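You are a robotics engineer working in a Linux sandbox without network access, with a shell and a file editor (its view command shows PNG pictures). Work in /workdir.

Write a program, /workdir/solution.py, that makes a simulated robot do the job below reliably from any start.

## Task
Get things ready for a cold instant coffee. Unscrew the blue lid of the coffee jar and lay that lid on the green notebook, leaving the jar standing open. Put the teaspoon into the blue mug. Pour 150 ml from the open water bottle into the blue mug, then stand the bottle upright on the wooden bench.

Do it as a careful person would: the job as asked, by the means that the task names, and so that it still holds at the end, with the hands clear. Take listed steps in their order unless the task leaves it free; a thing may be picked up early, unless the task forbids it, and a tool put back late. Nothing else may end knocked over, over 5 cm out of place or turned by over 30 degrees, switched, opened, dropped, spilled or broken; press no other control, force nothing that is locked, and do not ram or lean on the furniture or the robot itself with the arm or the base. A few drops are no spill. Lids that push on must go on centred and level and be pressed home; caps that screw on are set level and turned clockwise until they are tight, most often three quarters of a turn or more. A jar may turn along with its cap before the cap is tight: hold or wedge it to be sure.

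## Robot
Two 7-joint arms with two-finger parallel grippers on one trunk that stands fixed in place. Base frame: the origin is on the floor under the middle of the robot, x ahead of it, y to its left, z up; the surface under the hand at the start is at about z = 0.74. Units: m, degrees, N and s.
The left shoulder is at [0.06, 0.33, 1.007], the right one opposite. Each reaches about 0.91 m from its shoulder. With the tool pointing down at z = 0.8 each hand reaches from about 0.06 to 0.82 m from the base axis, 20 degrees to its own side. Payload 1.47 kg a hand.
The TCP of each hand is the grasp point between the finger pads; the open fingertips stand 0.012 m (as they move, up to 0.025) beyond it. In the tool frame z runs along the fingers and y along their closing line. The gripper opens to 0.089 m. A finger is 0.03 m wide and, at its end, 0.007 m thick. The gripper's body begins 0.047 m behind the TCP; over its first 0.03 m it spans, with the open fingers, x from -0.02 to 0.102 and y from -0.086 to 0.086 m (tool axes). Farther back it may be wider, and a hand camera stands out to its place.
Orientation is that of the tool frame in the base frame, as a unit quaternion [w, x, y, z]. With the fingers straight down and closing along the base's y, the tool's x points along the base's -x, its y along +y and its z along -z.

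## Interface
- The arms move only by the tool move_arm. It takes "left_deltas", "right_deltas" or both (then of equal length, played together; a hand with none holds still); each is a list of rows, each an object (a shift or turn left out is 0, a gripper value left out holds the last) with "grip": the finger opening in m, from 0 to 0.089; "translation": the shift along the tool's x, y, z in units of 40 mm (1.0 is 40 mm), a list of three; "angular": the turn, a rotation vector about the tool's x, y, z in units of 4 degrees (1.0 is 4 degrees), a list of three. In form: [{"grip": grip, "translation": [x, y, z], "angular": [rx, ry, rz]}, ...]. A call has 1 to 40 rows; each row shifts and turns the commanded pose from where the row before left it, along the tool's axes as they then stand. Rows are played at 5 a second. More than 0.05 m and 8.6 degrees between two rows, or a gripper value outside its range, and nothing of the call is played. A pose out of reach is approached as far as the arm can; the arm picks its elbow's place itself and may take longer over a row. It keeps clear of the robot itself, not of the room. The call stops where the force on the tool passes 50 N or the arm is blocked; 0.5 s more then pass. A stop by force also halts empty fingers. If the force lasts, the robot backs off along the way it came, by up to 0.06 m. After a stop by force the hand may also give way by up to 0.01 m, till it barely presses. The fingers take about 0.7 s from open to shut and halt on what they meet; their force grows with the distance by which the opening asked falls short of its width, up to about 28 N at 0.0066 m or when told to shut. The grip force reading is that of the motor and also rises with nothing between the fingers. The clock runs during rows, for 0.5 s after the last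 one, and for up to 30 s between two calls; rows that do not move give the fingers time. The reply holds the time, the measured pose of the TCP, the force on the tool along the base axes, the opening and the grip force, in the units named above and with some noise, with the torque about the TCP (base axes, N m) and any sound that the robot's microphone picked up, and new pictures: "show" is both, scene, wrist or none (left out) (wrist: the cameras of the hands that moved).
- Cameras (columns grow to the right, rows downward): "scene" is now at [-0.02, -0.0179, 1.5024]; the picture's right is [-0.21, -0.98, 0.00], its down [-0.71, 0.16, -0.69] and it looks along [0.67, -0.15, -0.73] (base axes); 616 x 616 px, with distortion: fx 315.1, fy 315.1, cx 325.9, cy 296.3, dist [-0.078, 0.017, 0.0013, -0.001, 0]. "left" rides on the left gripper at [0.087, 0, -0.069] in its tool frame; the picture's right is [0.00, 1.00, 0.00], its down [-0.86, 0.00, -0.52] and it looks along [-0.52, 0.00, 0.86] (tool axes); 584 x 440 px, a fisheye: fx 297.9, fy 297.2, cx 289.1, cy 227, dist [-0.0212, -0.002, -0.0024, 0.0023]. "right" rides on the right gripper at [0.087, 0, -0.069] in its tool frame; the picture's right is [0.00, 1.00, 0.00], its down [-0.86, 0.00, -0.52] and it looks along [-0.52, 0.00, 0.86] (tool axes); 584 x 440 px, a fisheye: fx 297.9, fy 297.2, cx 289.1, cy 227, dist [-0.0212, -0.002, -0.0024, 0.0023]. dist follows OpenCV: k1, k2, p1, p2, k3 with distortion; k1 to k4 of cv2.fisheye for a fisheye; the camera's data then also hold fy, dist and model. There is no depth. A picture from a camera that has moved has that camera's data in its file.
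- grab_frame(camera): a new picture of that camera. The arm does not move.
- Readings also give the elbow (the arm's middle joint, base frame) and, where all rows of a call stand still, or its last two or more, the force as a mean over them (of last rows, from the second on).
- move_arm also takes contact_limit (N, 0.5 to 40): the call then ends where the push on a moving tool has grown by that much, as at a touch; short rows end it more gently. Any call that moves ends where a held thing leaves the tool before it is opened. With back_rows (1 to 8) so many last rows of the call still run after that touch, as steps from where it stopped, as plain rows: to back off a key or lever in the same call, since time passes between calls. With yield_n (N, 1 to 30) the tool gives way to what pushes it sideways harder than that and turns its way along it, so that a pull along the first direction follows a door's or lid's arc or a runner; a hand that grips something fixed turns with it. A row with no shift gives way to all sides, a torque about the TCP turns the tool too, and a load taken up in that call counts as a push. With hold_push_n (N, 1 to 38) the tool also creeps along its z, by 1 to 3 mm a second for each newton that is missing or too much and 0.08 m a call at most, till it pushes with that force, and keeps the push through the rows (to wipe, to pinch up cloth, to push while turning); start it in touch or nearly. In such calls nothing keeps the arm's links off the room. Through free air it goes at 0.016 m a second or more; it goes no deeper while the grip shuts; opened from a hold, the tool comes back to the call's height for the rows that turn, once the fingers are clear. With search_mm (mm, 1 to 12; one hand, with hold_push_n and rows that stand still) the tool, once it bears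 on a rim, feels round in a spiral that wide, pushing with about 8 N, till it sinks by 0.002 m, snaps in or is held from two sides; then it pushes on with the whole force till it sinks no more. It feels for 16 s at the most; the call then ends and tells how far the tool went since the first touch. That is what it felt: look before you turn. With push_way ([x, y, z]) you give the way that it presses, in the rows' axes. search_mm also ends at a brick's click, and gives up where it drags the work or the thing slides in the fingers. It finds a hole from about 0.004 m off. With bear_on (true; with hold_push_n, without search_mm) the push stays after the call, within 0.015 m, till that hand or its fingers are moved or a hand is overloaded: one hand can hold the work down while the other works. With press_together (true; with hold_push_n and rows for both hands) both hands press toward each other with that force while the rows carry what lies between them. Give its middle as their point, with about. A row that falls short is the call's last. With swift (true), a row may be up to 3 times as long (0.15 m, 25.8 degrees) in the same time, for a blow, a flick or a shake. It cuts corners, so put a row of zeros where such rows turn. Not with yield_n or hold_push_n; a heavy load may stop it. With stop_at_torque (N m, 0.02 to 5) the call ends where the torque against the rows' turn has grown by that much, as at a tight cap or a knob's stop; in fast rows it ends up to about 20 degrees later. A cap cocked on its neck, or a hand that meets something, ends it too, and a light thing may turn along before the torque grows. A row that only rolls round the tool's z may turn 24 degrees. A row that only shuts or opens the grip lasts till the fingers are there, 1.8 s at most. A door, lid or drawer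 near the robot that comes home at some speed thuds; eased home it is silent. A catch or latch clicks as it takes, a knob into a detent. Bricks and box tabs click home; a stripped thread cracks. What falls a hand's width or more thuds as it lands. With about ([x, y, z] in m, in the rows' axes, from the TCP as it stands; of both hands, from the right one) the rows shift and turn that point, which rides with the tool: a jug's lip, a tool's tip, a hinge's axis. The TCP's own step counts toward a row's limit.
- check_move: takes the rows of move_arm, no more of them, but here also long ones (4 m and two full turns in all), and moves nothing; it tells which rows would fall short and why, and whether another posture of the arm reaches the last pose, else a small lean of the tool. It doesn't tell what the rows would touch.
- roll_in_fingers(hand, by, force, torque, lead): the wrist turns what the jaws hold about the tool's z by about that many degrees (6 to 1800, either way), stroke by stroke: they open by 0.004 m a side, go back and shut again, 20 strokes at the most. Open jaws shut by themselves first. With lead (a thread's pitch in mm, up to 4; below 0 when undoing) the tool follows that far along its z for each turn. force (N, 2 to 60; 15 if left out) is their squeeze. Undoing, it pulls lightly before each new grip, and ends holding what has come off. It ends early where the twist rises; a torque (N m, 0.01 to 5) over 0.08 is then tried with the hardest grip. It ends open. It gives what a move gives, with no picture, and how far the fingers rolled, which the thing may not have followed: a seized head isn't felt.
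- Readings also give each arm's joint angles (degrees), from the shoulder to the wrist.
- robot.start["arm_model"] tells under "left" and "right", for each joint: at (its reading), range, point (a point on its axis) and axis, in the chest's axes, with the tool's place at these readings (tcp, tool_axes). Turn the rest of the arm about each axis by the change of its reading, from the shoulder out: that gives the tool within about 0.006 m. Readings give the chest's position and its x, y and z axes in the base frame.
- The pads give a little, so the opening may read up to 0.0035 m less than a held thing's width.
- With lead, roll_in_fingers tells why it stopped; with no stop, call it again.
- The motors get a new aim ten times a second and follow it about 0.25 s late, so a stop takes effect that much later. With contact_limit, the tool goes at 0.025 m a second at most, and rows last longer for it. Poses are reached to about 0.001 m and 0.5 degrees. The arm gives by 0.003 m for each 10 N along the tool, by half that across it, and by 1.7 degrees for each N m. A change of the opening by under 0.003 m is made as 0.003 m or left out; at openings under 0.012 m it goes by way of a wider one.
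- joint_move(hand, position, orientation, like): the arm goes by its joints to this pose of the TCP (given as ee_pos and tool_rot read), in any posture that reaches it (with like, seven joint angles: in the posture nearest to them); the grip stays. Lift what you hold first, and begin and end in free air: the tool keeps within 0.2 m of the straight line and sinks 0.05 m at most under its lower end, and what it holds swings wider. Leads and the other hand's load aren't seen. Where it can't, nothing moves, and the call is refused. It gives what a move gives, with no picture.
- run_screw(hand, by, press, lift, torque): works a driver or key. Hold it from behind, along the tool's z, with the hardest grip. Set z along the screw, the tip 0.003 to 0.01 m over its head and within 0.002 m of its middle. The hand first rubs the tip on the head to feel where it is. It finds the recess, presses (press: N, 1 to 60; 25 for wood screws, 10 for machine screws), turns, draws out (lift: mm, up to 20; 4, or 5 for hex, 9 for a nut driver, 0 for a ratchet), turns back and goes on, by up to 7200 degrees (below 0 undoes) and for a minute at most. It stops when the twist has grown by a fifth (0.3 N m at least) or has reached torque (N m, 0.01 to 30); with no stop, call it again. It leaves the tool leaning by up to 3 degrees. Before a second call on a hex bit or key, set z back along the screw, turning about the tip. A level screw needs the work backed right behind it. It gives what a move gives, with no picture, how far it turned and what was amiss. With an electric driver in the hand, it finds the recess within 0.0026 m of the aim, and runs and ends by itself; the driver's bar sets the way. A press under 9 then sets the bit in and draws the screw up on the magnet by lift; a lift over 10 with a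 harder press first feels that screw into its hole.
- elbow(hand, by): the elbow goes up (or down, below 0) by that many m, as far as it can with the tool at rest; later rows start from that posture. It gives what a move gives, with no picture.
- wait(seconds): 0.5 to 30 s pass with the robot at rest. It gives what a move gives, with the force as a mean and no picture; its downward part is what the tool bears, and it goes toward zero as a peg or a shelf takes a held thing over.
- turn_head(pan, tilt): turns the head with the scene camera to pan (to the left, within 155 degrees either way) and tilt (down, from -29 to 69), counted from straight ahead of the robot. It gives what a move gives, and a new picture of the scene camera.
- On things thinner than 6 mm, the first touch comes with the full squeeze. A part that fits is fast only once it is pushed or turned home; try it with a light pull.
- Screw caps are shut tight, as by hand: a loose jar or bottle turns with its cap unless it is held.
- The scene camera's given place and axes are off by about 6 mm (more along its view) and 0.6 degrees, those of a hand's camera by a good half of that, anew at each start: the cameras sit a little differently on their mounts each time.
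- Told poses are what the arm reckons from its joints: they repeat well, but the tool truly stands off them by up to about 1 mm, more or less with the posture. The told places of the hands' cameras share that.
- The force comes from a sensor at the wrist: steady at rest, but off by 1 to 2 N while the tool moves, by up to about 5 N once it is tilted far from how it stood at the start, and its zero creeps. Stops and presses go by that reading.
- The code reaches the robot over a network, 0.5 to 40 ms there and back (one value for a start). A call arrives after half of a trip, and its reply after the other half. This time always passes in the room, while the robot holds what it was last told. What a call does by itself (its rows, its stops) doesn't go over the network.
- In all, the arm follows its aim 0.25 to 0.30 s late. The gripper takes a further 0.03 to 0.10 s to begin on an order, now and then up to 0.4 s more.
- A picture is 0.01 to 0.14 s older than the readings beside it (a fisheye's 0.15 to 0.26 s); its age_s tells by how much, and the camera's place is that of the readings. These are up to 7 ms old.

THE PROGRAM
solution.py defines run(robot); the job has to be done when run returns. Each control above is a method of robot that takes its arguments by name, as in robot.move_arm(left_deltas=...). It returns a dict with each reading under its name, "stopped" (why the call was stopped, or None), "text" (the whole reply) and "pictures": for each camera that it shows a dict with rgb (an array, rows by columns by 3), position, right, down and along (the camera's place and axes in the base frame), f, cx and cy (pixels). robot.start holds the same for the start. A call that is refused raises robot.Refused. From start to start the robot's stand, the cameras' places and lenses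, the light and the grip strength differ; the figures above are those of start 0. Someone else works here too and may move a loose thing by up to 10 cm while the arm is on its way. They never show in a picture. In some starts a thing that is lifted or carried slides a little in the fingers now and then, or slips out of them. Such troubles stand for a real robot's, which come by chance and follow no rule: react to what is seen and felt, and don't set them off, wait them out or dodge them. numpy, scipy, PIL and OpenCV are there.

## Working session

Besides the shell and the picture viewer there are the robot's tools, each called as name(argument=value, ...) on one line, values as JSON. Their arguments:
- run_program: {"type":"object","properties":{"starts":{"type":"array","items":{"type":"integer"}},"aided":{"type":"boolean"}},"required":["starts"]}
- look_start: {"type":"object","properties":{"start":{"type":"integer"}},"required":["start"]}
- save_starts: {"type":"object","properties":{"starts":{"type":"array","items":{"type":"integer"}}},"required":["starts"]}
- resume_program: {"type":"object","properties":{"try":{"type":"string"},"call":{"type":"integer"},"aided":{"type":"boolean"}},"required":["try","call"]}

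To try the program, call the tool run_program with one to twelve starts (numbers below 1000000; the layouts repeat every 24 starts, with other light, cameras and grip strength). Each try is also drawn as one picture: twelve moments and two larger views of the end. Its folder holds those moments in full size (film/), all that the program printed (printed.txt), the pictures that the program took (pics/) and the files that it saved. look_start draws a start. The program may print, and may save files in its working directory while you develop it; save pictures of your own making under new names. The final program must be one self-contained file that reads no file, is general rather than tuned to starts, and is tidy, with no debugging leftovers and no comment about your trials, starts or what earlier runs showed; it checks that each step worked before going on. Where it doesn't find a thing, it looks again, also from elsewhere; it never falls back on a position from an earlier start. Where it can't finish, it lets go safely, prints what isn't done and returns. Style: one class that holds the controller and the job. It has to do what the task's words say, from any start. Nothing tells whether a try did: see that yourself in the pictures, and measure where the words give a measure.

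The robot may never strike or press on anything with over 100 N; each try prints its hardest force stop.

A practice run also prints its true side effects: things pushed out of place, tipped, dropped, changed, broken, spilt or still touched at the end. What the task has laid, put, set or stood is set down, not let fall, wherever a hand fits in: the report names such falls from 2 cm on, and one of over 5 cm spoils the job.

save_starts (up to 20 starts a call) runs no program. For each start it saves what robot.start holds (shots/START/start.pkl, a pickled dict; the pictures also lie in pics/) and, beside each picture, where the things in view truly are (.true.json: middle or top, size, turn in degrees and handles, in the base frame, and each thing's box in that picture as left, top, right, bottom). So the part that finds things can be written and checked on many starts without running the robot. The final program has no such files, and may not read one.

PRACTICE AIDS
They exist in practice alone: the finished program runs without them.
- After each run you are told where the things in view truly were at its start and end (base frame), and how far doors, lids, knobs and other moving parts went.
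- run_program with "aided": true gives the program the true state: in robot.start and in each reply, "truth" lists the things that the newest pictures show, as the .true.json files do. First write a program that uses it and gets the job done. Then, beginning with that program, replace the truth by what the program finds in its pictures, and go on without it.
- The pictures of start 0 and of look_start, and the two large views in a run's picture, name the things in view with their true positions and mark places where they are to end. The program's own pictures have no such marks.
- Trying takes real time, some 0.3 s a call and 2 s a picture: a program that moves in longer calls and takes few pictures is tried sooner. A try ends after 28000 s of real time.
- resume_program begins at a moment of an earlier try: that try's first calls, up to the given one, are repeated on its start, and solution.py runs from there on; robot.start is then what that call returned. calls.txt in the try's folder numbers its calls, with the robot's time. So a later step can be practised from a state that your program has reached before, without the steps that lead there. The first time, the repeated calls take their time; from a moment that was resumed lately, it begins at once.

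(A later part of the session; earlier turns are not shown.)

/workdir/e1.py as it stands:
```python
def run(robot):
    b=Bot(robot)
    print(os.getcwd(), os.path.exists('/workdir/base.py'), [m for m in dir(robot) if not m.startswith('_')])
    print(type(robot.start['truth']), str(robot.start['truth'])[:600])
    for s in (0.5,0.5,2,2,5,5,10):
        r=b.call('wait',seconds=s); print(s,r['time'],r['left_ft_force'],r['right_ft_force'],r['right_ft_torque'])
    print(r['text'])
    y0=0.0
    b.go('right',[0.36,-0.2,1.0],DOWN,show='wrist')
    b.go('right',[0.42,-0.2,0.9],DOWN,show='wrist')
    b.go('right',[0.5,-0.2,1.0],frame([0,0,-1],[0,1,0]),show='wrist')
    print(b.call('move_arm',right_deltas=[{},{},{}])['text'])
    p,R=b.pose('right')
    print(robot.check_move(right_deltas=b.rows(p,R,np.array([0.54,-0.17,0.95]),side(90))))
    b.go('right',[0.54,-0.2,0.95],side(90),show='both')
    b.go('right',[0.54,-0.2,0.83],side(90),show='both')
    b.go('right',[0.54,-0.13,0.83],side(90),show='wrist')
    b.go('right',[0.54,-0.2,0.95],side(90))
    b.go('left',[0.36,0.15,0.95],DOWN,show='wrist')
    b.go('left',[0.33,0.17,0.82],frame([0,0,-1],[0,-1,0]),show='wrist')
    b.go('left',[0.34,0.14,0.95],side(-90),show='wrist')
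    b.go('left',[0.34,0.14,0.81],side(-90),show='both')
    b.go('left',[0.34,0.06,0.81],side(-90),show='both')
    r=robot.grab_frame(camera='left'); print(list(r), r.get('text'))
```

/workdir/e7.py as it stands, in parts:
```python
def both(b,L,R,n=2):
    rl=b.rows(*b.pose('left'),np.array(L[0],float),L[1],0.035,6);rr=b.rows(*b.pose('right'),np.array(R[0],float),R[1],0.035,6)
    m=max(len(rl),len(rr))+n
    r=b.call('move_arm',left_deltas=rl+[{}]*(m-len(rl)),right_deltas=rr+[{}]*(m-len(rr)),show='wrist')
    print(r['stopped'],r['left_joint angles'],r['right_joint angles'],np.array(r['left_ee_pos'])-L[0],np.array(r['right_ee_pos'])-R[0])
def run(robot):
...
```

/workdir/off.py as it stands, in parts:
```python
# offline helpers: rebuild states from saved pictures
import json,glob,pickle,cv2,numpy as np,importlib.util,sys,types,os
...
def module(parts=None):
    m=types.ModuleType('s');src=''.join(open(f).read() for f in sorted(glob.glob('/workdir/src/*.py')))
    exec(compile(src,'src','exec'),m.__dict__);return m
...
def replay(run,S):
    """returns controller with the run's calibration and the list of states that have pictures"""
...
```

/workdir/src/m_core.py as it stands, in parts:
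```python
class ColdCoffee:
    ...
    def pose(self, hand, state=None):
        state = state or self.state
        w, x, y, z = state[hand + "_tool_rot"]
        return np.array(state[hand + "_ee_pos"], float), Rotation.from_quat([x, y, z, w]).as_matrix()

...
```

run_program(starts=[0,1,5])

```text
start 0: the program ran to its end; ended at 405 s after 233 calls; force stops 3, the hardest at 76 N; side effects: spilled 57 ml or g; blue mug was pushed out of place; something was spilt; picture: runs/016_start0/film.png
truly, at the start (base frame, m): coffee jar middle [0.34, -0.03, 0.821], turned -90.0 degrees; teaspoon middle [0.33, 0.15, 0.747], turned -90.0 degrees; mug middle [0.35, -0.218, 0.787], turned -90.0 degrees; water bottle middle [0.54, -0.05, 0.846], turned -90.0 degrees; work bench top [0.735, 0.17, 0.74], turned -90.0 degrees; lid middle [0.34, -0.03, 0.893], turned -90.0 degrees; half-built keyboard middle [0.525, 0.24, 0.75], turned -87.0 degrees; letter keycap middle [0.521, 0.311, 0.768], turned -90.0 degrees; letter keycap middle [0.52, 0.33, 0.768], turned -90.0 degrees; letter keycap middle [0.54, 0.317, 0.768], turned -90.0 degrees; letter keycap middle [0.519, 0.349, 0.768], turned -90.0 degrees; letter keycap middle [0.539, 0.336, 0.768], turned -90.0 degrees; letter keycap middle [0.538, 0.355, 0.768], turned -90.0 degrees; red key switch middle [0.642, 0.185, 0.749], turned -96.0 degrees; red key switch middle [0.648, 0.153, 0.749], turned -85.0 degrees; notebook middle [0.58, -0.23, 0.747], turned -90.0 degrees
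truly, at the end (base frame, m): coffee jar middle [0.339, -0.029, 0.821], turned -85.0 degrees; teaspoon middle [0.296, -0.114, 0.747], turned -151.0 degrees; mug middle [0.217, -0.229, 0.787], turned -93.0 degrees; water bottle middle [0.532, -0.042, 0.846], turned -139.0 degrees; work bench top [0.735, 0.17, 0.74], turned -90.0 degrees; letter keycap middle [0.521, 0.311, 0.768], turned -90.0 degrees; letter keycap middle [0.52, 0.33, 0.768], turned -90.0 degrees; letter keycap middle [0.519, 0.349, 0.768], turned -90.0 degrees; letter keycap middle [0.54, 0.317, 0.768], turned -90.0 degrees; alt key socket middle [0.49, 0.19, 0.747], slid to -0.0 (shut 0.0, open 0.0); letter keycap middle [0.539, 0.336, 0.768], turned -90.0 degrees; comma key socket middle [0.508, 0.206, 0.747], slid to -0.0 (shut 0.0, open 0.0); letter keycap middle [0.538, 0.355, 0.768], turned -90.0 degrees; half-built keyboard middle [0.525, 0.24, 0.75], turned -87.0 degrees; dot key socket middle [0.509, 0.187, 0.747], slid to -0.0 (shut 0.0, open 0.0); lid middle [0.578, -0.247, 0.767], turned -170.0 degrees
truly, parts that move: alt key socket slides from 0 (shut) to 0 (open) mm: -0 at the start, -0 to -0 on the way, -0 at the end; fn key socket slides from 0 (shut) to 0 (open) mm: -0 at the start, -0 to -0 on the way, -0 at the end; ctrl key socket slides from 0 (shut) to 0 (open) mm: -0 at the start, -0 to -0 on the way, -0 at the end; comma key socket slides from 0 (shut) to 0 (open) mm: -0 at the start, -0 to -0 on the way, -0 at the end; dot key socket slides from 0 (shut) to 0 (open) mm: -0 at the start, -0 to -0 on the way, -0 at the end; slash key socket slides from 0 (shut) to 0 (open) mm: -0 at the start, -0 to -0 on the way, -0 at the end; left key socket slides from 0 (shut) to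 0 (open) mm: -0 at the start, -0 to -0 on the way, -0 at the end; shift key socket slides from 0 (shut) to 0 (open) mm: -0 at the start, -0 to -0 on the way, -0 at the end
 force on the tool changed by as much as was asked; the commanded pose now lies on the row's line, as far along as the tool got [ 0.5778 -0.2467  0.7764]
stays lid 0.95 0.95 [ 0.0003 -0.0008]
lid laid True
jar done 60
stays spoon 0.76 0.77 [ 0.0004 -0.0016 -0.5886]
stays spoon 0.73 0.74 [ 0.0004 -0.0015 -0.872 ]
stays spoon 0.79 0.77 [-0.0007 -0.0009 -0.2464]
stays spoon 0.77 0.7 [-0.     -0.0023 -0.9524]
stopped in row 11 (left hand): the force on the tool changed by as much as was asked; the commanded pose now lies on the row's line, as far along as the tool got [0.3309 0.1981 0.7679] [0.3302 0.1979 0.7759]
spoon gap 0.0085 [0.3305 0.1981 0.7689]
Looking again: the spoon is not in the fingers
find spoon [  0.3304   0.194  -87.5608] 0.6400534109274546
stays spoon 0.82 0.84 [ 0.0084 -0.0002 -4.8621]
stays spoon 0.83 0.85 [ 0.0078 -0.0019 -4.3535]
stays spoon 0.86 0.91 [ 0.0072 -0.0019 -4.4266]
stays spoon 0.86 0.84 [ 0.0073  0.0003 -4.2183]
stopped in row 11 (left hand): the force on the tool changed by as much as was asked; the commanded pose now lies on the row's line, as far along as the tool got [0.3301 0.2004 0.768 ] [0.3302 0.2007 0.7759]
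spoon gap 0.0085 [0.33   0.2005 0.769 ]
Looking again: the left arm stopped in row 20 (left hand): the held thing left the tool; the commanded pose is now the measured one
find mug [ 0.3493 -0.2009] 0.9156246200702978
stays mug 0.92 0.92 [0.0001 0.0007]
stays mug 0.93 0.93 [-0.      0.0011]
stays mug 0.93 0.93 [-0.      0.0011]
None
None [ 0.3321 -0.2108  0.7394]
spoon done 129
stays bottle 0.73 0.73 [-0.0014  0.001 ]
stays bottle 0.7 0.7 [-0.0012  0.0004]
stays bottle 0.63 0.63 [-0.0016 -0.0001]
stays bottle 0.57 0.57 [-0.0015  0.0003]
stays bottle 0.56 0.56 [-0.0015  0.0005]
stays bottle 0.74 0.74 [-0.0016  0.0013]
bottle held 149
stays mug 0.21 0.26 [-0.0072 -0.0334]
25 -0.0024488167960701017
35 -0.0045421847858076875
15 0.006681144142234899
45 -0.005833550939925179
5 0.009638175552306949
55 -0.007377143923517426
pour azimuth 5 [-3.7, 8.4, -27.1, 160.6, 54.9, 97.1, -172.2]
stays mug 0.21 0.28 [-0.026  -0.0231]
brought 159
stopped in row 27 (right hand): the force on the tool passed its limit at 54 N (the readings are from after the stop); the commanded pose is now the measured one
64 stopped in row 5 (right hand): the force on the tool passed its limit at 54 N (the readings are from after the stop); the commanded pose is now the measured one
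None [ 0.5413 -0.0498  0.8345]
stays bottle 0.46 0.71 [-0.0101  0.0087]

start 1: the program crashed; ended at 178 s after 96 calls; force stops 0; side effects: none; picture: runs/016_start1/film.png
truly, at the start (base frame, m): coffee jar middle [0.34, 0.07, 0.821], turned -90.0 degrees; teaspoon middle [0.33, 0.25, 0.747], turned -90.0 degrees; mug middle [0.35, -0.118, 0.787], turned -90.0 degrees; water bottle middle [0.54, 0.05, 0.846], turned -90.0 degrees; work bench top [0.735, 0.27, 0.74], turned -90.0 degrees; lid middle [0.34, 0.07, 0.893], turned -90.0 degrees; notebook middle [0.58, -0.13, 0.747], turned -90.0 degrees
truly, at the end (base frame, m): coffee jar middle [0.339, 0.07, 0.821], turned -85.0 degrees; teaspoon middle [0.33, 0.25, 0.747], turned -90.0 degrees; mug middle [0.35, -0.118, 0.787], turned -90.0 degrees; water bottle middle [0.54, 0.05, 0.846], turned -90.0 degrees; work bench top [0.735, 0.27, 0.74], turned -90.0 degrees; lid middle [0.584, -0.136, 0.767], turned -174.0 degrees; notebook middle [0.58, -0.13, 0.747], turned -90.0 degrees; lid middle [0.66, 0.09, 0.746], turned -90.0 degrees; channel down button middle [0.785, -0.08, 0.757], slid to -0.0 (shut 0.0, open 0.002); volume down button middle [0.788, -0.058, 0.757], slid to -0.0 (shut 0.0, open 0.002); channel up button middle [0.807, -0.083, 0.757], slid to -0.0 (shut 0.0, open 0.002); up key socket middle [0.513, 0.216, 0.747], slid to -0.0 (shut 0.0, open 0.0); down key socket middle [0.494, 0.215, 0.747], slid to -0.0 (shut 0.0, open 0.0); volume up button middle [0.81, -0.061, 0.757], slid to -0.0 (shut 0.0, open 0.002); left key socket middle [0.493, 0.234, 0.747], slid to -0.0 (shut 0.0, open 0.0); channel nine button middle [0.837, -0.09, 0.757], slid to -0.0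 (shut 0.0, open 0.002)
truly, parts that move: right key socket slides from 0 (shut) to 0 (open) mm: -0 at the start, -0 to -0 on the way, -0 at the end; down key socket slides from 0 (shut) to 0 (open) mm: -0 at the start, -0 to -0 on the way, -0 at the end; left key socket slides from 0 (shut) to 0 (open) mm: -0 at the start, -0 to -0 on the way, -0 at the end; ctrl key socket slides from 0 (shut) to 0 (open) mm: -0 at the start, -0 to -0 on the way, -0 at the end; end key socket slides from 0 (shut) to 0 (open) mm: -0 at the start, -0 to -0 on the way, -0 at the end; up key socket slides from 0 (shut) to 0 (open) mm: -0 at the start, -0 to -0 on the way, -0 at the end; shift key socket slides from 0 (shut) to 0 (open) mm: -0 at the start, -0 to -0 on the way, -0 at the end; fn key socket slides from 0 (shut) to 0 (open) mm: -0 at the start, -0 to -0 on the way, -0 at the end
{'jar': (array([0.3398, 0.0701]), 0.87), 'mug': (array([ 0.3515, -0.1016]), 0.69), 'bottle': (array([0.541 , 0.0503]), 0.87), 'notebook': (array([ 0.5818, -0.1391]), 0.79), 'spoon': (array([  0.3298,   0.2903, -89.8507]), 0.59)}
survey done 12
stays jar 0.91 0.91 [-0.     -0.0003]
stays jar 0.89 0.89 [-0.0002 -0.0006]
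stays jar 0.9 0.9 [ 0.     -0.0002]
stays jar 0.92 0.92 [ 0.0003 -0.0002]
stays jar 0.93 0.93 [ 0.0001 -0.0002]
stays jar 0.93 0.93 [ 0.0003 -0.0002]
jar held [0.3387 0.0699] 0.9358751857981963 [0.341  0.0759 0.8124]
None [0.3384 0.0698 0.903 ]
0]]
head pan, tilt: [-7.5, 46.8]
fingers rolled: -310.0
strokes: 3
stopped: it has come off its thread and is still held
None 0.0657
stays notebook 0.9 0.91 [-0.0048  0.0249]
stays notebook 0.9 0.91 [-0.0048  0.0166]
Looking again: the notebook is not where it was
find notebook [ 0.5819 -0.1601] 0.7151425305534812
stays notebook 0.75 0.8 [-0.005  0.04 ]
stays notebook 0.77 0.79 [-0.0049  0.0401]
stays notebook 0.79 0.84 [-0.0051  0.0417]
Looking again: the notebook is not where it was
find notebook [ 0.5802 -0.1625] 0.7113059997558594
stays notebook 0.74 0.8 [-0.0025  0.0418]
stays notebook 0.77 0.8 [-0.0031  0.0151]
stays notebook 0.79 0.85 [-0.0027  0.0248]
Looking again: the notebook is not where it was
find notebook [ 0.5804 -0.1632] 0.7110882895333427
stays notebook 0.75 0.8 [-0.0033  0.0433]
stays notebook 0.75 0.81 [-0.0023  0.0236]
stays notebook 0.77 0.85 [-0.0025  0.0256]
Traceback (most recent call last):
  File "solution.py", line 832, in run
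    try: c.go()
         ~~~~^^
  File "solution.py", line 800, in go
    s.open_jar();print('jar done',s.robot.n)
    ~~~~~~~~~~^^
  File "solution.py", line 648, in open_jar
    self.attempt(self.lay_lid, "notebook", ["left"])
    ~~~~~~~~~~~~^^^^^^^^^^^^^^^^^^^^^^^^^^^^^^^^^^^^
  File "solution.py", line 776, in attempt
    return step()
  File "solution.py", line 634, in lay_lid
    self.approach("right", "notebook", path, 0.045, ["right"])
    ~~~~~~~~~~~~~^^^^^^^^^^^^^^^^^^^^^^^^^^^^^^^^^^^^^^^^^^^^^
  File "solution.py", line 586, in approach
    raise Setback(f"the {name} is not where it was")
RuntimeError: the notebook is not where it was

start 5: the program ran to its end; ended at 360 s after 201 calls; force stops 0; side effects: spilled 68 ml or g; something was spilt; picture: runs/016_start5/film.png
truly, at the start (base frame, m): coffee jar middle [0.34, 0.02, 0.821], turned -90.0 degrees; teaspoon middle [0.33, 0.2, 0.747], turned -90.0 degrees; mug middle [0.35, -0.168, 0.787], turned -90.0 degrees; water bottle middle [0.54, 0.0, 0.846], turned -90.0 degrees; work bench top [0.735, 0.22, 0.74], turned -90.0 degrees; lid middle [0.34, 0.02, 0.893], turned -90.0 degrees; half-built keyboard middle [0.525, 0.29, 0.75], turned -87.0 degrees; letter keycap middle [0.521, 0.361, 0.768], turned -90.0 degrees; letter keycap middle [0.52, 0.38, 0.768], turned -90.0 degrees; letter keycap middle [0.54, 0.367, 0.768], turned -90.0 degrees; letter keycap middle [0.519, 0.399, 0.768], turned -90.0 degrees; letter keycap middle [0.539, 0.386, 0.768], turned -90.0 degrees
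truly, at the end (base frame, m): coffee jar middle [0.341, 0.02, 0.821], turned -86.0 degrees; teaspoon middle [0.366, -0.14, 0.809], turned -154.0 degrees; mug middle [0.35, -0.168, 0.787], turned -90.0 degrees; water bottle middle [0.54, -0.001, 0.846], turned -90.0 degrees; work bench top [0.735, 0.22, 0.74], turned -90.0 degrees; alt key socket middle [0.49, 0.24, 0.747], slid to -0.0 (shut 0.0, open 0.0); switch stem middle [0.526, 0.266, 0.761], slid to -0.0 (shut 0.0, open 0.003); fn key socket middle [0.491, 0.222, 0.747], slid to -0.0 (shut 0.0, open 0.0); comma key socket middle [0.508, 0.256, 0.747], slid to -0.0 (shut 0.0, open 0.0); dot key socket middle [0.509, 0.237, 0.747], slid to -0.0 (shut 0.0, open 0.0); letter keycap middle [0.521, 0.361, 0.768], turned -90.0 degrees; slash key socket middle [0.51, 0.218, 0.747], slid to -0.0 (shut 0.0, open 0.0); letter keycap middle [0.52, 0.38, 0.768], turned -90.0 degrees; letter l key socket middle [0.527, 0.247, 0.747], slid to -0.0 (shut 0.0, open 0.0); half-built keyboard middle [0.525, 0.29, 0.75], turned -87.0 degrees; semicolon key socket middle [0.528, 0.228, 0.747], slid to -0.0 (shut 0.0, open 0.0)
truly, parts that move: ctrl key socket slides from 0 (shut) to 0 (open) mm: -0 at the start, -0 to -0 on the way, -0 at the end; fn key socket slides from 0 (shut) to 0 (open) mm: -0 at the start, -0 to -0 on the way, -0 at the end; left key socket slides from 0 (shut) to 0 (open) mm: -0 at the start, -0 to -0 on the way, -0 at the end; alt key socket slides from 0 (shut) to 0 (open) mm: -0 at the start, -0 to -0 on the way, -0 at the end; down key socket slides from 0 (shut) to 0 (open) mm: -0 at the start, -0 to -0 on the way, -0 at the end; shift key socket slides from 0 (shut) to 0 (open) mm: -0 at the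 start, -0 to -0 on the way, -0 at the end; slash key socket slides from 0 (shut) to 0 (open) mm: -0 at the start, -0 to -0 on the way, -0 at the end; right key socket slides from 0 (shut) to 0 (open) mm: -0 at the start, -0 to -0 on the way, -0 at the end
ay([ 0.5817, -0.1941]), 0.75), 'spoon': (array([  0.3312,   0.2386, -89.5198]), 0.68)}
survey done 12
stays jar 0.88 0.88 [0.0008 0.0018]
stays jar 0.86 0.86 [-0.0001  0.0017]
stays jar 0.86 0.86 [0.0007 0.0018]
stays jar 0.89 0.89 [0.0016 0.0022]
stays jar 0.86 0.86 [0.0014 0.0016]
stays jar 0.86 0.86 [0.0014 0.0014]
jar held [0.3426 0.0204] 0.8739982604980467 [0.3418 0.0252 0.8121]
None [0.343  0.0203 0.9023]
]]
head pan, tilt: [-10.9, 61.6]
fingers rolled: -300.0
strokes: 3
stopped: it has come off its thread and is still held
None 0.0656
stays notebook 0.9 0.91 [0.0059 0.0216]
stays notebook 0.89 0.92 [0.0033 0.0219]
stays notebook 0.88 0.92 [-0.0008  0.0223]
stays notebook 0.86 0.89 [0.0026 0.0219]
stopped in row 15 (right hand): the force on the tool changed by as much as was asked; the commanded pose now lies on the row's line, as far along as the tool got [ 0.5823 -0.1946  0.776 ]
stays lid 0.93 0.93 [0.0022 0.0005]
lid laid True
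jar done 60
stays spoon 0.71 0.7 [-0.0023 -0.      0.9959]
stays spoon 0.72 0.71 [-0.002 -0.     0.353]
stays spoon 0.82 0.85 [-0.0006 -0.0001 -0.577 ]
stays spoon 0.7 0.78 [-0.0078  0.0005  3.9115]
stopped in row 11 (left hand): the force on the tool changed by as much as was asked; the commanded pose now lies on the row's line, as far along as the tool got [0.3319 0.2451 0.7681] [0.3312 0.2453 0.7759]
spoon gap 0.0083 [0.3316 0.245  0.769 ]
stays mug 0.93 0.93 [-0.0009 -0.0005]
stays mug 0.93 0.93 [-0.001  -0.0009]
stays mug 0.92 0.92 [-0.0015 -0.0013]
None
stopped in row 19 (left hand): the force on the tool changed by as much as was asked; the commanded pose now lies on the row's line, as far along as the tool got [ 0.3349 -0.1588  0.7492]
spoon done 98
stays bottle 0.66 0.66 [0.0009 0.0024]
stays bottle 0.64 0.64 [0.0007 0.0026]
stays bottle 0.62 0.62 [0.0002 0.0023]
stays bottle 0.59 0.6 [0.0006 0.0022]
stays bottle 0.57 0.57 [0.0006 0.0017]
stays bottle 0.58 0.58 [-0.0017 -0.0024]
bottle held 118
stays mug 0.88 0.88 [-0.0022  0.0003]
25 -0.0023737415304563537
35 -0.004559615402755909
15 0.006789475826160981
45 -0.005727509282603909
5 0.009638175552306949
55 -0.007441548740913748
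pour azimuth 5 [2.8, 7.6, -21.0, 163.9, 66.8, 92.0, -173.3]
stays mug 0.86 0.86 [-0.0026  0.0012]
brought 128
None
stopped in row 16 (right hand): the force on the tool changed by as much as was asked; the commanded pose now lies on the row's line, as far along as the tool got [ 0.5408 -0.0013  0.85  ]
stays bottle 0.68 0.68 [0.0002 0.0014]
```

```bash
cd /workdir && python3 - <<'E'
from off import *
S=module();c,sts=replay('runs/016_start5',S)
g=lambda st,h:(255*(st['pictures'][h]['rgb']/255)**0.6).astype(np.uint8)[...,::-1]
sel=[st for st in sts if st['n']>126]
print([(st['n'],round(np.degrees(np.arccos(c.pose('right',st)[1][2,0])),1),list(st['pictures'])) for st in sel])
print([(st['n'],st.get('text','').split('\n')[-1][:60]) for st in c.log if 'sound' in st.get('text','') or 'heard' in st.get('text','')])
pick=[sel[i] for i in (2,7,12,15,18,21,24,27,29)]
ims=[g(st,'left') for st in pick]
cv2.imwrite('v/a.png',np.vstack([np.hstack(ims[i:i+3]) for i in(0,3,6)]))
E
```

```text
[(127, np.float64(4.0), ['right', 'left']), (128, np.float64(4.0), ['left']), (130, np.float64(54.8), ['right', 'left']), (132, np.float64(59.8), ['left']), (134, np.float64(63.5), ['left']), (136, np.float64(67.8), ['left']), (138, np.float64(69.5), ['left']), (140, np.float64(72.1), ['left']), (142, np.float64(72.5), ['left']), (144, np.float64(73.3), ['left']), (146, np.float64(73.9), ['left']), (148, np.float64(74.9), ['left']), (150, np.float64(75.4), ['left']), (152, np.float64(76.0), ['left']), (154, np.float64(76.8), ['left']), (156, np.float64(77.4), ['left']), (158, np.float64(78.0), ['left']), (160, np.float64(78.6), ['left']), (162, np.float64(79.2), ['left']), (164, np.float64(79.9), ['left']), (166, np.float64(80.7), ['left']), (168, np.float64(81.1), ['left']), (170, np.float64(82.1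), ['left']), (172, np.float64(82.7), ['left']), (174, np.float64(83.3), ['left']), (176, np.float64(83.7), ['left']), (178, np.float64(84.8), ['left']), (180, np.float64(85.1), ['left']), (182, np.float64(85.8), ['left']), (184, np.float64(70.3), ['right', 'left']), (185, np.float64(70.3), ['left']), (187, np.float64(3.6), ['right', 'left']), (194, np.float64(4.1), ['right']), (195, np.float64(4.1), ['left'])]
[]
```

View /workdir/v/a.png

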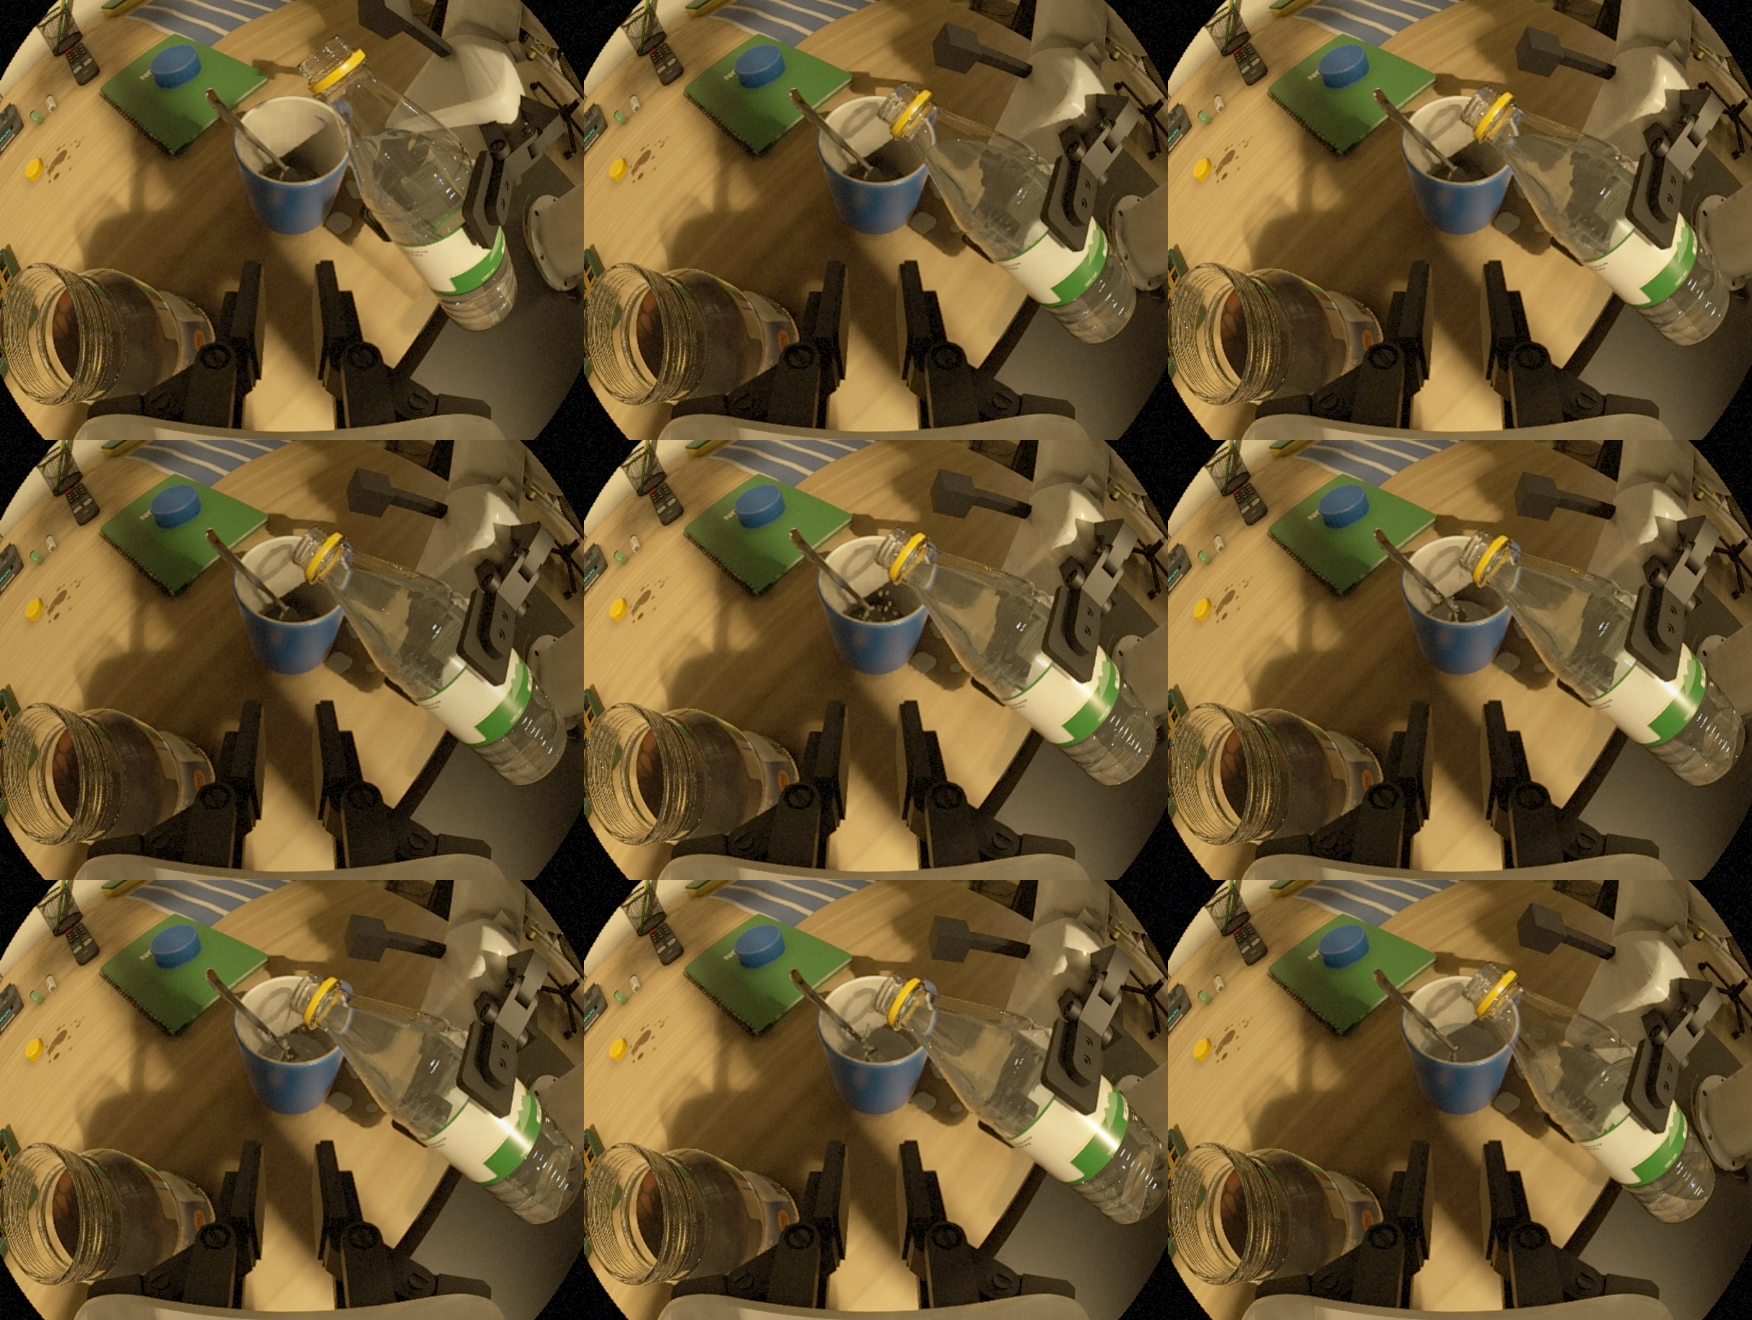

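```bash
cd /workdir && python3 - <<'E'
from off import *
S=module();c,sts=replay('runs/016_start5',S)
g=lambda st,h:(255*(st['pictures'][h]['rgb']/255)**0.6).astype(np.uint8)[...,::-1]
by={st['n']:st for st in sts}
print([(st['n'],list(st['pictures'])) for st in sts if 98<st['n']<131])
for st in c.log[114:132]: print(st['n'],st['call'],st.get('time'),st['opts'],st.get('right_ee_pos'),st.get('right_ft_force'),st.get('right_ft_torque'),st.get('right_finger_gap'))
ims=[g(by[104],'right'),g(by[127],'left'),g(by[127],'right'),g(by[130],'right'),g(by[187],'left'),g(by[194],'right')]
cv2.imwrite('v/a.png',np.vstack([np.hstack(ims[i:i+3]) for i in(0,3)]))
E
```

```text
[(104, ['right', 'left']), (106, ['right', 'left']), (108, ['right', 'left']), (110, ['right', 'left']), (112, ['right', 'left']), (114, ['right', 'left']), (116, ['right']), (118, ['right']), (122, ['left']), (127, ['right', 'left']), (128, ['left']), (130, ['right', 'left'])]
114 move_arm 214.5 {'left_deltas': 2, 'right_deltas': 2, 'show': 'wrist'} [0.5411, -0.0004, 0.8498] [2.3, 0.4, 1.8] [-0.28, 0.03, 0.33] 0.089
115 move_arm 216.2 {'right_deltas': 1} [0.5406, -0.0002, 0.8499] [2.5, 0.7, 2.2] [-0.34, 0.04, 0.37] 0.0634
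116 move_arm 217.1 {'right_deltas': 2, 'show': 'wrist'} [0.5406, -0.0002, 0.8499] [2.3, 0.7, 2.2] [-0.33, 0.07, 0.31] 0.0634
117 move_arm 218.7 {'right_deltas': 5} [0.5401, -0.0008, 0.8739] [2.3, 0.9, -2.7] [-0.32, 0.04, 0.34] 0.0634
118 move_arm 219.6 {'right_deltas': 2, 'show': 'wrist'} [0.5406, -0.0007, 0.8735] [2.2, 0.6, -2.7] [-0.34, 0.04, 0.32] 0.0634
119 move_arm 220.6 {'left_deltas': 1} [0.5406, -0.0007, 0.8735] [2.2, 0.5, -2.7] [-0.34, 0.04, 0.32] 0.0634
120 check_move None {'left_deltas': 5} None None None None
121 move_arm 225.4 {'left_deltas': 21} [0.5405, -0.0006, 0.8737] [2.0, 0.7, -2.6] [-0.36, 0.03, 0.3] 0.0634
122 move_arm 226.3 {'left_deltas': 2, 'show': 'wrist'} [0.5405, -0.0007, 0.8737] [2.0, 0.7, -2.6] [-0.35, 0.04, 0.29] 0.0634
123 check_move None {'right_deltas': 29} None None None None
124 move_arm 235.4 {'right_deltas': 40} [0.3987, -0.2166, 1.0732] [-0.4, 0.2, -4.6] [-0.02, 0.07, 0.0] 0.0634
125 move_arm 243.9 {'right_deltas': 40} [0.2528, -0.1583, 0.9778] [2.1, 0.9, -1.8] [-0.38, 0.0, 0.32] 0.0634
126 move_arm 246.3 {'right_deltas': 9} [0.2541, -0.1585, 0.8724] [2.0, 0.5, -2.0] [-0.34, 0.0, 0.29] 0.0634
127 move_arm 247.2 {'left_deltas': 2, 'right_deltas': 2, 'show': 'wrist'} [0.2538, -0.1584, 0.8726] [2.0, 0.6, -2.0] [-0.34, 0.0, 0.29] 0.0634
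128 move_arm 248.2 {'left_deltas': 2, 'show': 'wrist'} [0.2538, -0.1584, 0.8726] [2.0, 0.6, -2.0] [-0.34, 0.0, 0.29] 0.0634
129 move_arm 254.3 {'right_deltas': 28} [0.2539, -0.1585, 0.8515] [2.1, 0.9, -1.9] [-0.34, -0.16, 0.32] 0.0634
130 move_arm 255.3 {'left_deltas': 2, 'right_deltas': 2, 'show': 'wrist'} [0.2538, -0.1585, 0.8517] [2.1, 0.9, -2.0] [-0.34, -0.16, 0.32] 0.0634
131 move_arm 257.1 {'right_deltas': 6} [0.2503, -0.1581, 0.8453] [1.9, 0.7, -1.8] [-0.35, -0.17, 0.29] 0.0634
```

View /workdir/v/a.png

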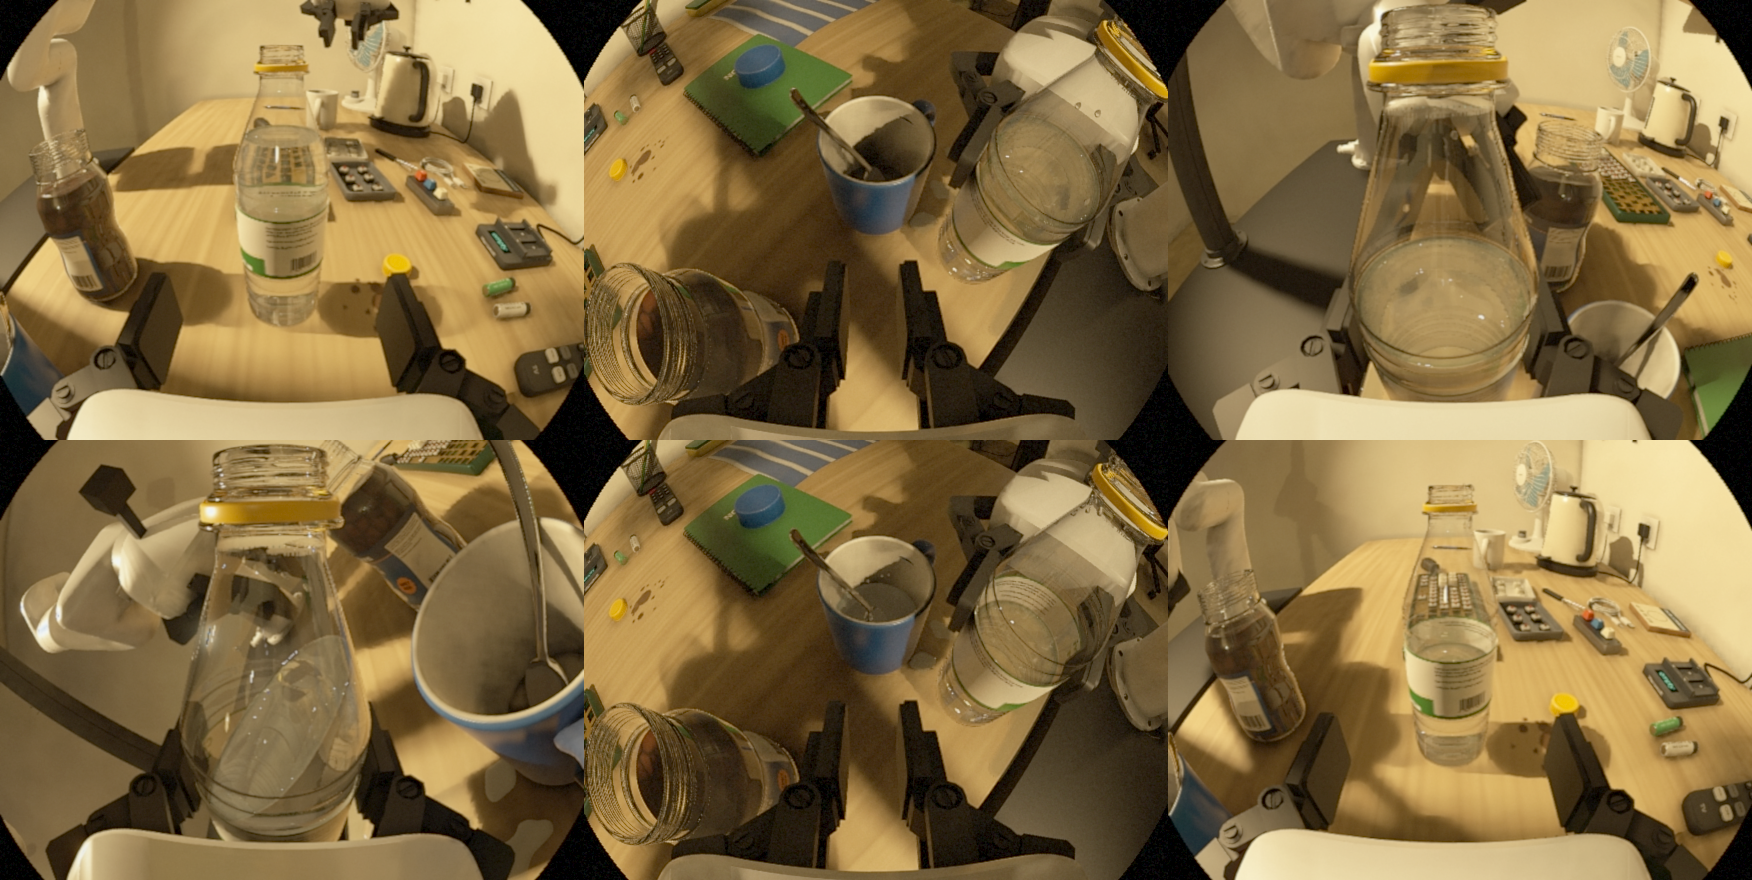

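```bash
cd /workdir && python3 - <<'E'
from off import *
S=module();c,sts=replay('runs/016_start0',S)
g=lambda st,h:(255*(st['pictures'][h]['rgb']/255)**0.6).astype(np.uint8)[...,::-1]
by={st['n']:st for st in sts}
for st in c.log[70:114]:
    if st['call']!='check_move' and (st['n']<80 or st['n']>92): print(st['n'],st.get('time'),st['opts'],st.get('left_ee_pos'),st.get('left_ft_force'),st.get('left_finger_gap'),(st['stopped'] or '')[:60],{k:v for k,v in st.items() if 'sound' in k or 'heard' in k})
print([(st['n'],list(st['pictures'])) for st in sts if 70<st['n']<160])
print(c.log[103]['text'][-300:])
E
```

```text
70 140.5 {'left_deltas': 2, 'show': 'wrist'} [0.3307, 0.1981, 0.7762] [-1.8, 0.7, -0.7] 0.0363  {}
71 143.7 {'left_deltas': 15, 'contact_limit': 3} [0.3309, 0.1981, 0.7679] [-1.8, 0.8, -0.1] 0.0363 stopped in row 11 (left hand): the force on the tool changed {}
72 144.4 {'left_deltas': 1} [0.33, 0.1981, 0.769] [-1.6, 0.8, -0.6] 0.0363  {}
73 145.6 {'left_deltas': 1} [0.3305, 0.1981, 0.7689] [-1.4, 0.9, -0.6] 0.0085  {}
74 146.5 {'left_deltas': 2, 'show': 'wrist'} [0.3305, 0.1981, 0.7689] [-1.6, 0.8, -0.7] 0.0085  {}
75 147.8 {'left_deltas': 12} [0.3304, 0.1983, 0.8086] [-1.4, 0.6, -0.9] 0.0 stopped in row 5 (left hand): the held thing left the tool;  {}
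77 150.2 {'left_deltas': 9} [0.4109, 0.3662, 0.9791] [-0.9, 0.8, -1.2] 0.0  {}
78 151.1 {'left_deltas': 2, 'show': 'wrist'} [0.4113, 0.3659, 0.9788] [-0.9, 1.0, -1.2] 0.0  {}
93 173.9 {'left_deltas': 1} [0.3299, 0.2004, 0.7689] [-1.4, 1.0, -0.6] 0.0361  {}
94 175.1 {'left_deltas': 1} [0.33, 0.2005, 0.769] [-1.1, 0.6, 0.0] 0.0085  {}
95 176.0 {'left_deltas': 2, 'show': 'wrist'} [0.33, 0.2005, 0.769] [-1.3, 0.6, 0.0] 0.0085  {}
96 179.0 {'left_deltas': 12} [0.3303, 0.2009, 0.8855] [-1.4, 0.9, -0.6] 0.0085  {}
97 179.9 {'left_deltas': 2, 'show': 'wrist'} [0.3302, 0.2009, 0.8853] [-1.5, 0.8, -0.6] 0.0085  {}
99 184.7 {'right_deltas': 21} [0.3302, 0.2009, 0.8853] [-1.3, 0.7, -0.8] 0.0085  {}
101 189.2 {'left_deltas': 29} [0.3408, -0.0641, 1.1002] [-0.3, 0.3, 0.9] 0.0 stopped in row 20 (left hand): the held thing left the tool; {'heard': 'thud'}
103 191.6 {'right_deltas': 9} [0.3408, -0.0646, 1.0999] [-0.4, 0.2, 0.8] 0.0  {}
104 192.6 {'right_deltas': 2, 'show': 'wrist'} [0.3404, -0.0648, 1.1003] [-0.5, -0.1, 0.7] 0.0  {}
106 195.0 {'right_deltas': 9} [0.3404, -0.0648, 1.1003] [-0.3, 0.0, 0.5] 0.0  {}
107 195.9 {'right_deltas': 2, 'show': 'wrist'} [0.3404, -0.0647, 1.1003] [-0.2, 0.1, 0.7] 0.0  {}
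109 196.8 {'right_deltas': 1} [0.3404, -0.0647, 1.1002] [-0.2, -0.3, 0.3] 0.0  {}
111 198.8 {'left_deltas': 6} [0.3448, -0.2029, 1.0157] [0.1, 0.5, 1.3] 0.0  {}
112 199.8 {'left_deltas': 2, 'right_deltas': 2, 'show': 'wrist'} [0.345, -0.2029, 1.0159] [0.0, 0.5, 1.5] 0.0  {}
113 201.4 {'left_deltas': 1, 'contact_limit': 8} [0.3456, -0.2033, 0.991] [-0.2, 0.7, 1.4] 0.0  {}
[(74, ['left']), (78, ['left']), (81, ['left']), (85, ['left']), (87, ['left']), (89, ['left']), (91, ['left']), (95, ['left']), (97, ['left']), (104, ['right']), (107, ['right']), (112, ['right', 'left']), (114, ['right', 'left']), (116, ['right', 'left']), (118, ['right', 'left']), (120, ['right', 'left']), (123, ['right', 'left']), (135, ['right', 'left']), (137, ['right', 'left']), (139, ['right', 'left']), (141, ['right', 'left']), (143, ['right', 'left']), (145, ['right', 'left']), (147, ['right']), (149, ['right']), (153, ['left']), (158, ['right', 'left']), (159, ['left'])]
angles: [-2.7, 11.4, -25.8, 108.5, 31.9, 104.1, -149.5]
right_elbow: [0.1628, -0.3581, 1.285]
right joints allow a turn about the tool's z of: [340.0, -20.0]
chest position: [-0.0001, 0.0001, 1.0071]
chest axes: [[1.0, 0.0001, 0.0], [-0.0001, 1.0, 0.0], [0.0, 0.0, 1.0]]
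head pan, tilt: [-12.3, 46.7]
```

View /workdir/runs/016_start0/film.png

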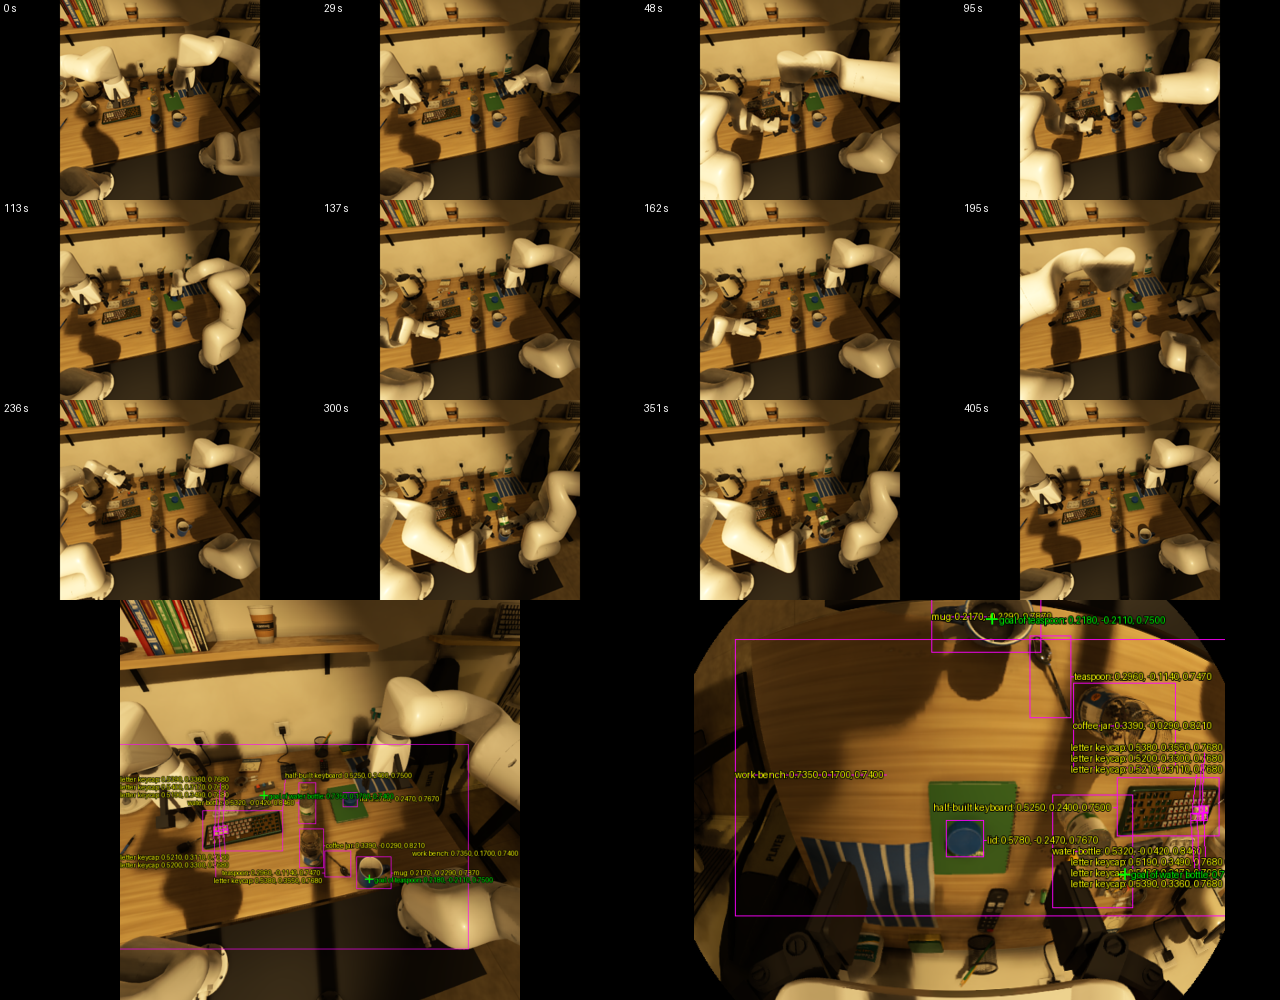

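```bash
cd /workdir && python3 - <<'E'
from off import *
S=module();c,sts=replay('runs/016_start0',S)
g=lambda st,h:cv2.resize((255*(st['pictures'][h]['rgb']/255)**0.6).astype(np.uint8)[...,::-1],None,fx=0.75,fy=0.75,interpolation=cv2.INTER_AREA)
by={st['n']:st for st in sts}
for st in c.log[114:136]:
    if st['call']!='check_move': print(st['n'],st.get('time'),st['call'],st.get('left_ee_pos'),st.get('left_ft_force'),st.get('right_ee_pos'),(st['stopped'] or '')[:40],st.get('heard'))
ims=[g(by[74],'left'),g(by[95],'left'),g(by[97],'left'),g(by[116],'right'),g(by[118],'right'),g(by[120],'right'),g(by[123],'right'),g(by[123],'left'),g(by[135],'left')]
cv2.imwrite('v/a.png',np.vstack([np.hstack(ims[i:i+3]) for i in(0,3,6)]))
E
```

```text
114 202.3 move_arm [0.3453, -0.2034, 0.9914] [0.0, 0.6, 1.3] [0.268, -0.3751, 0.9789]  None
115 204.1 move_arm [0.3448, -0.2027, 0.9655] [-0.3, 0.7, 1.3] [0.268, -0.375, 0.9789]  None
116 205.1 move_arm [0.3448, -0.2026, 0.966] [-0.2, 0.4, 1.3] [0.268, -0.3751, 0.9789]  None
117 209.6 move_arm [0.3578, -0.1961, 0.8781] [-0.1, 0.2, 1.0] [0.2681, -0.375, 0.9789]  None
118 210.5 move_arm [0.3576, -0.1962, 0.878] [-0.2, 0.2, 0.9] [0.2681, -0.375, 0.9789]  None
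119 216.3 move_arm [0.3575, -0.1963, 0.8519] [0.0, 0.2, 1.2] [0.268, -0.375, 0.9789]  None
120 217.3 move_arm [0.3575, -0.1963, 0.8521] [-0.3, 0.2, 1.2] [0.268, -0.3751, 0.9789]  None
121 218.4 move_arm [0.3575, -0.1963, 0.8521] [-0.3, 0.0, 1.2] [0.268, -0.3751, 0.9789]  None
122 220.6 move_arm [0.3325, -0.2103, 0.9161] [0.1, 0.2, 1.0] [0.268, -0.3751, 0.9789]  None
123 221.5 move_arm [0.3326, -0.2103, 0.9158] [-0.1, 0.2, 0.8] [0.268, -0.3751, 0.9789]  None
125 225.6 move_arm [0.3716, 0.2608, 1.0787] [-0.1, -0.1, 0.2] [0.268, -0.3752, 0.979]  None
126 226.4 elbow [0.3717, 0.2604, 1.0789] [0.0, -0.2, 0.4] [0.2679, -0.3752, 0.979]  None
128 231.2 move_arm [0.3717, 0.2604, 1.0789] [-0.1, -0.1, 0.0] [0.3704, -0.2602, 1.0803]  None
129 232.1 elbow [0.3717, 0.2604, 1.0789] [0.0, 0.0, 0.2] [0.3702, -0.2604, 1.0801]  None
131 235.8 move_arm [0.6079, 0.131, 0.9801] [-1.0, 1.4, -1.2] [0.3702, -0.2604, 1.0801]  None
132 236.7 move_arm [0.6077, 0.1309, 0.9806] [-1.0, 1.2, -0.9] [0.3702, -0.2604, 1.0801]  None
134 241.3 move_arm [0.6077, 0.1309, 0.9806] [-1.0, 1.1, -0.8] [0.5435, -0.1611, 0.8585]  None
135 242.3 move_arm [0.6078, 0.1309, 0.9806] [-1.0, 1.2, -0.8] [0.5429, -0.1609, 0.858]  None
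```

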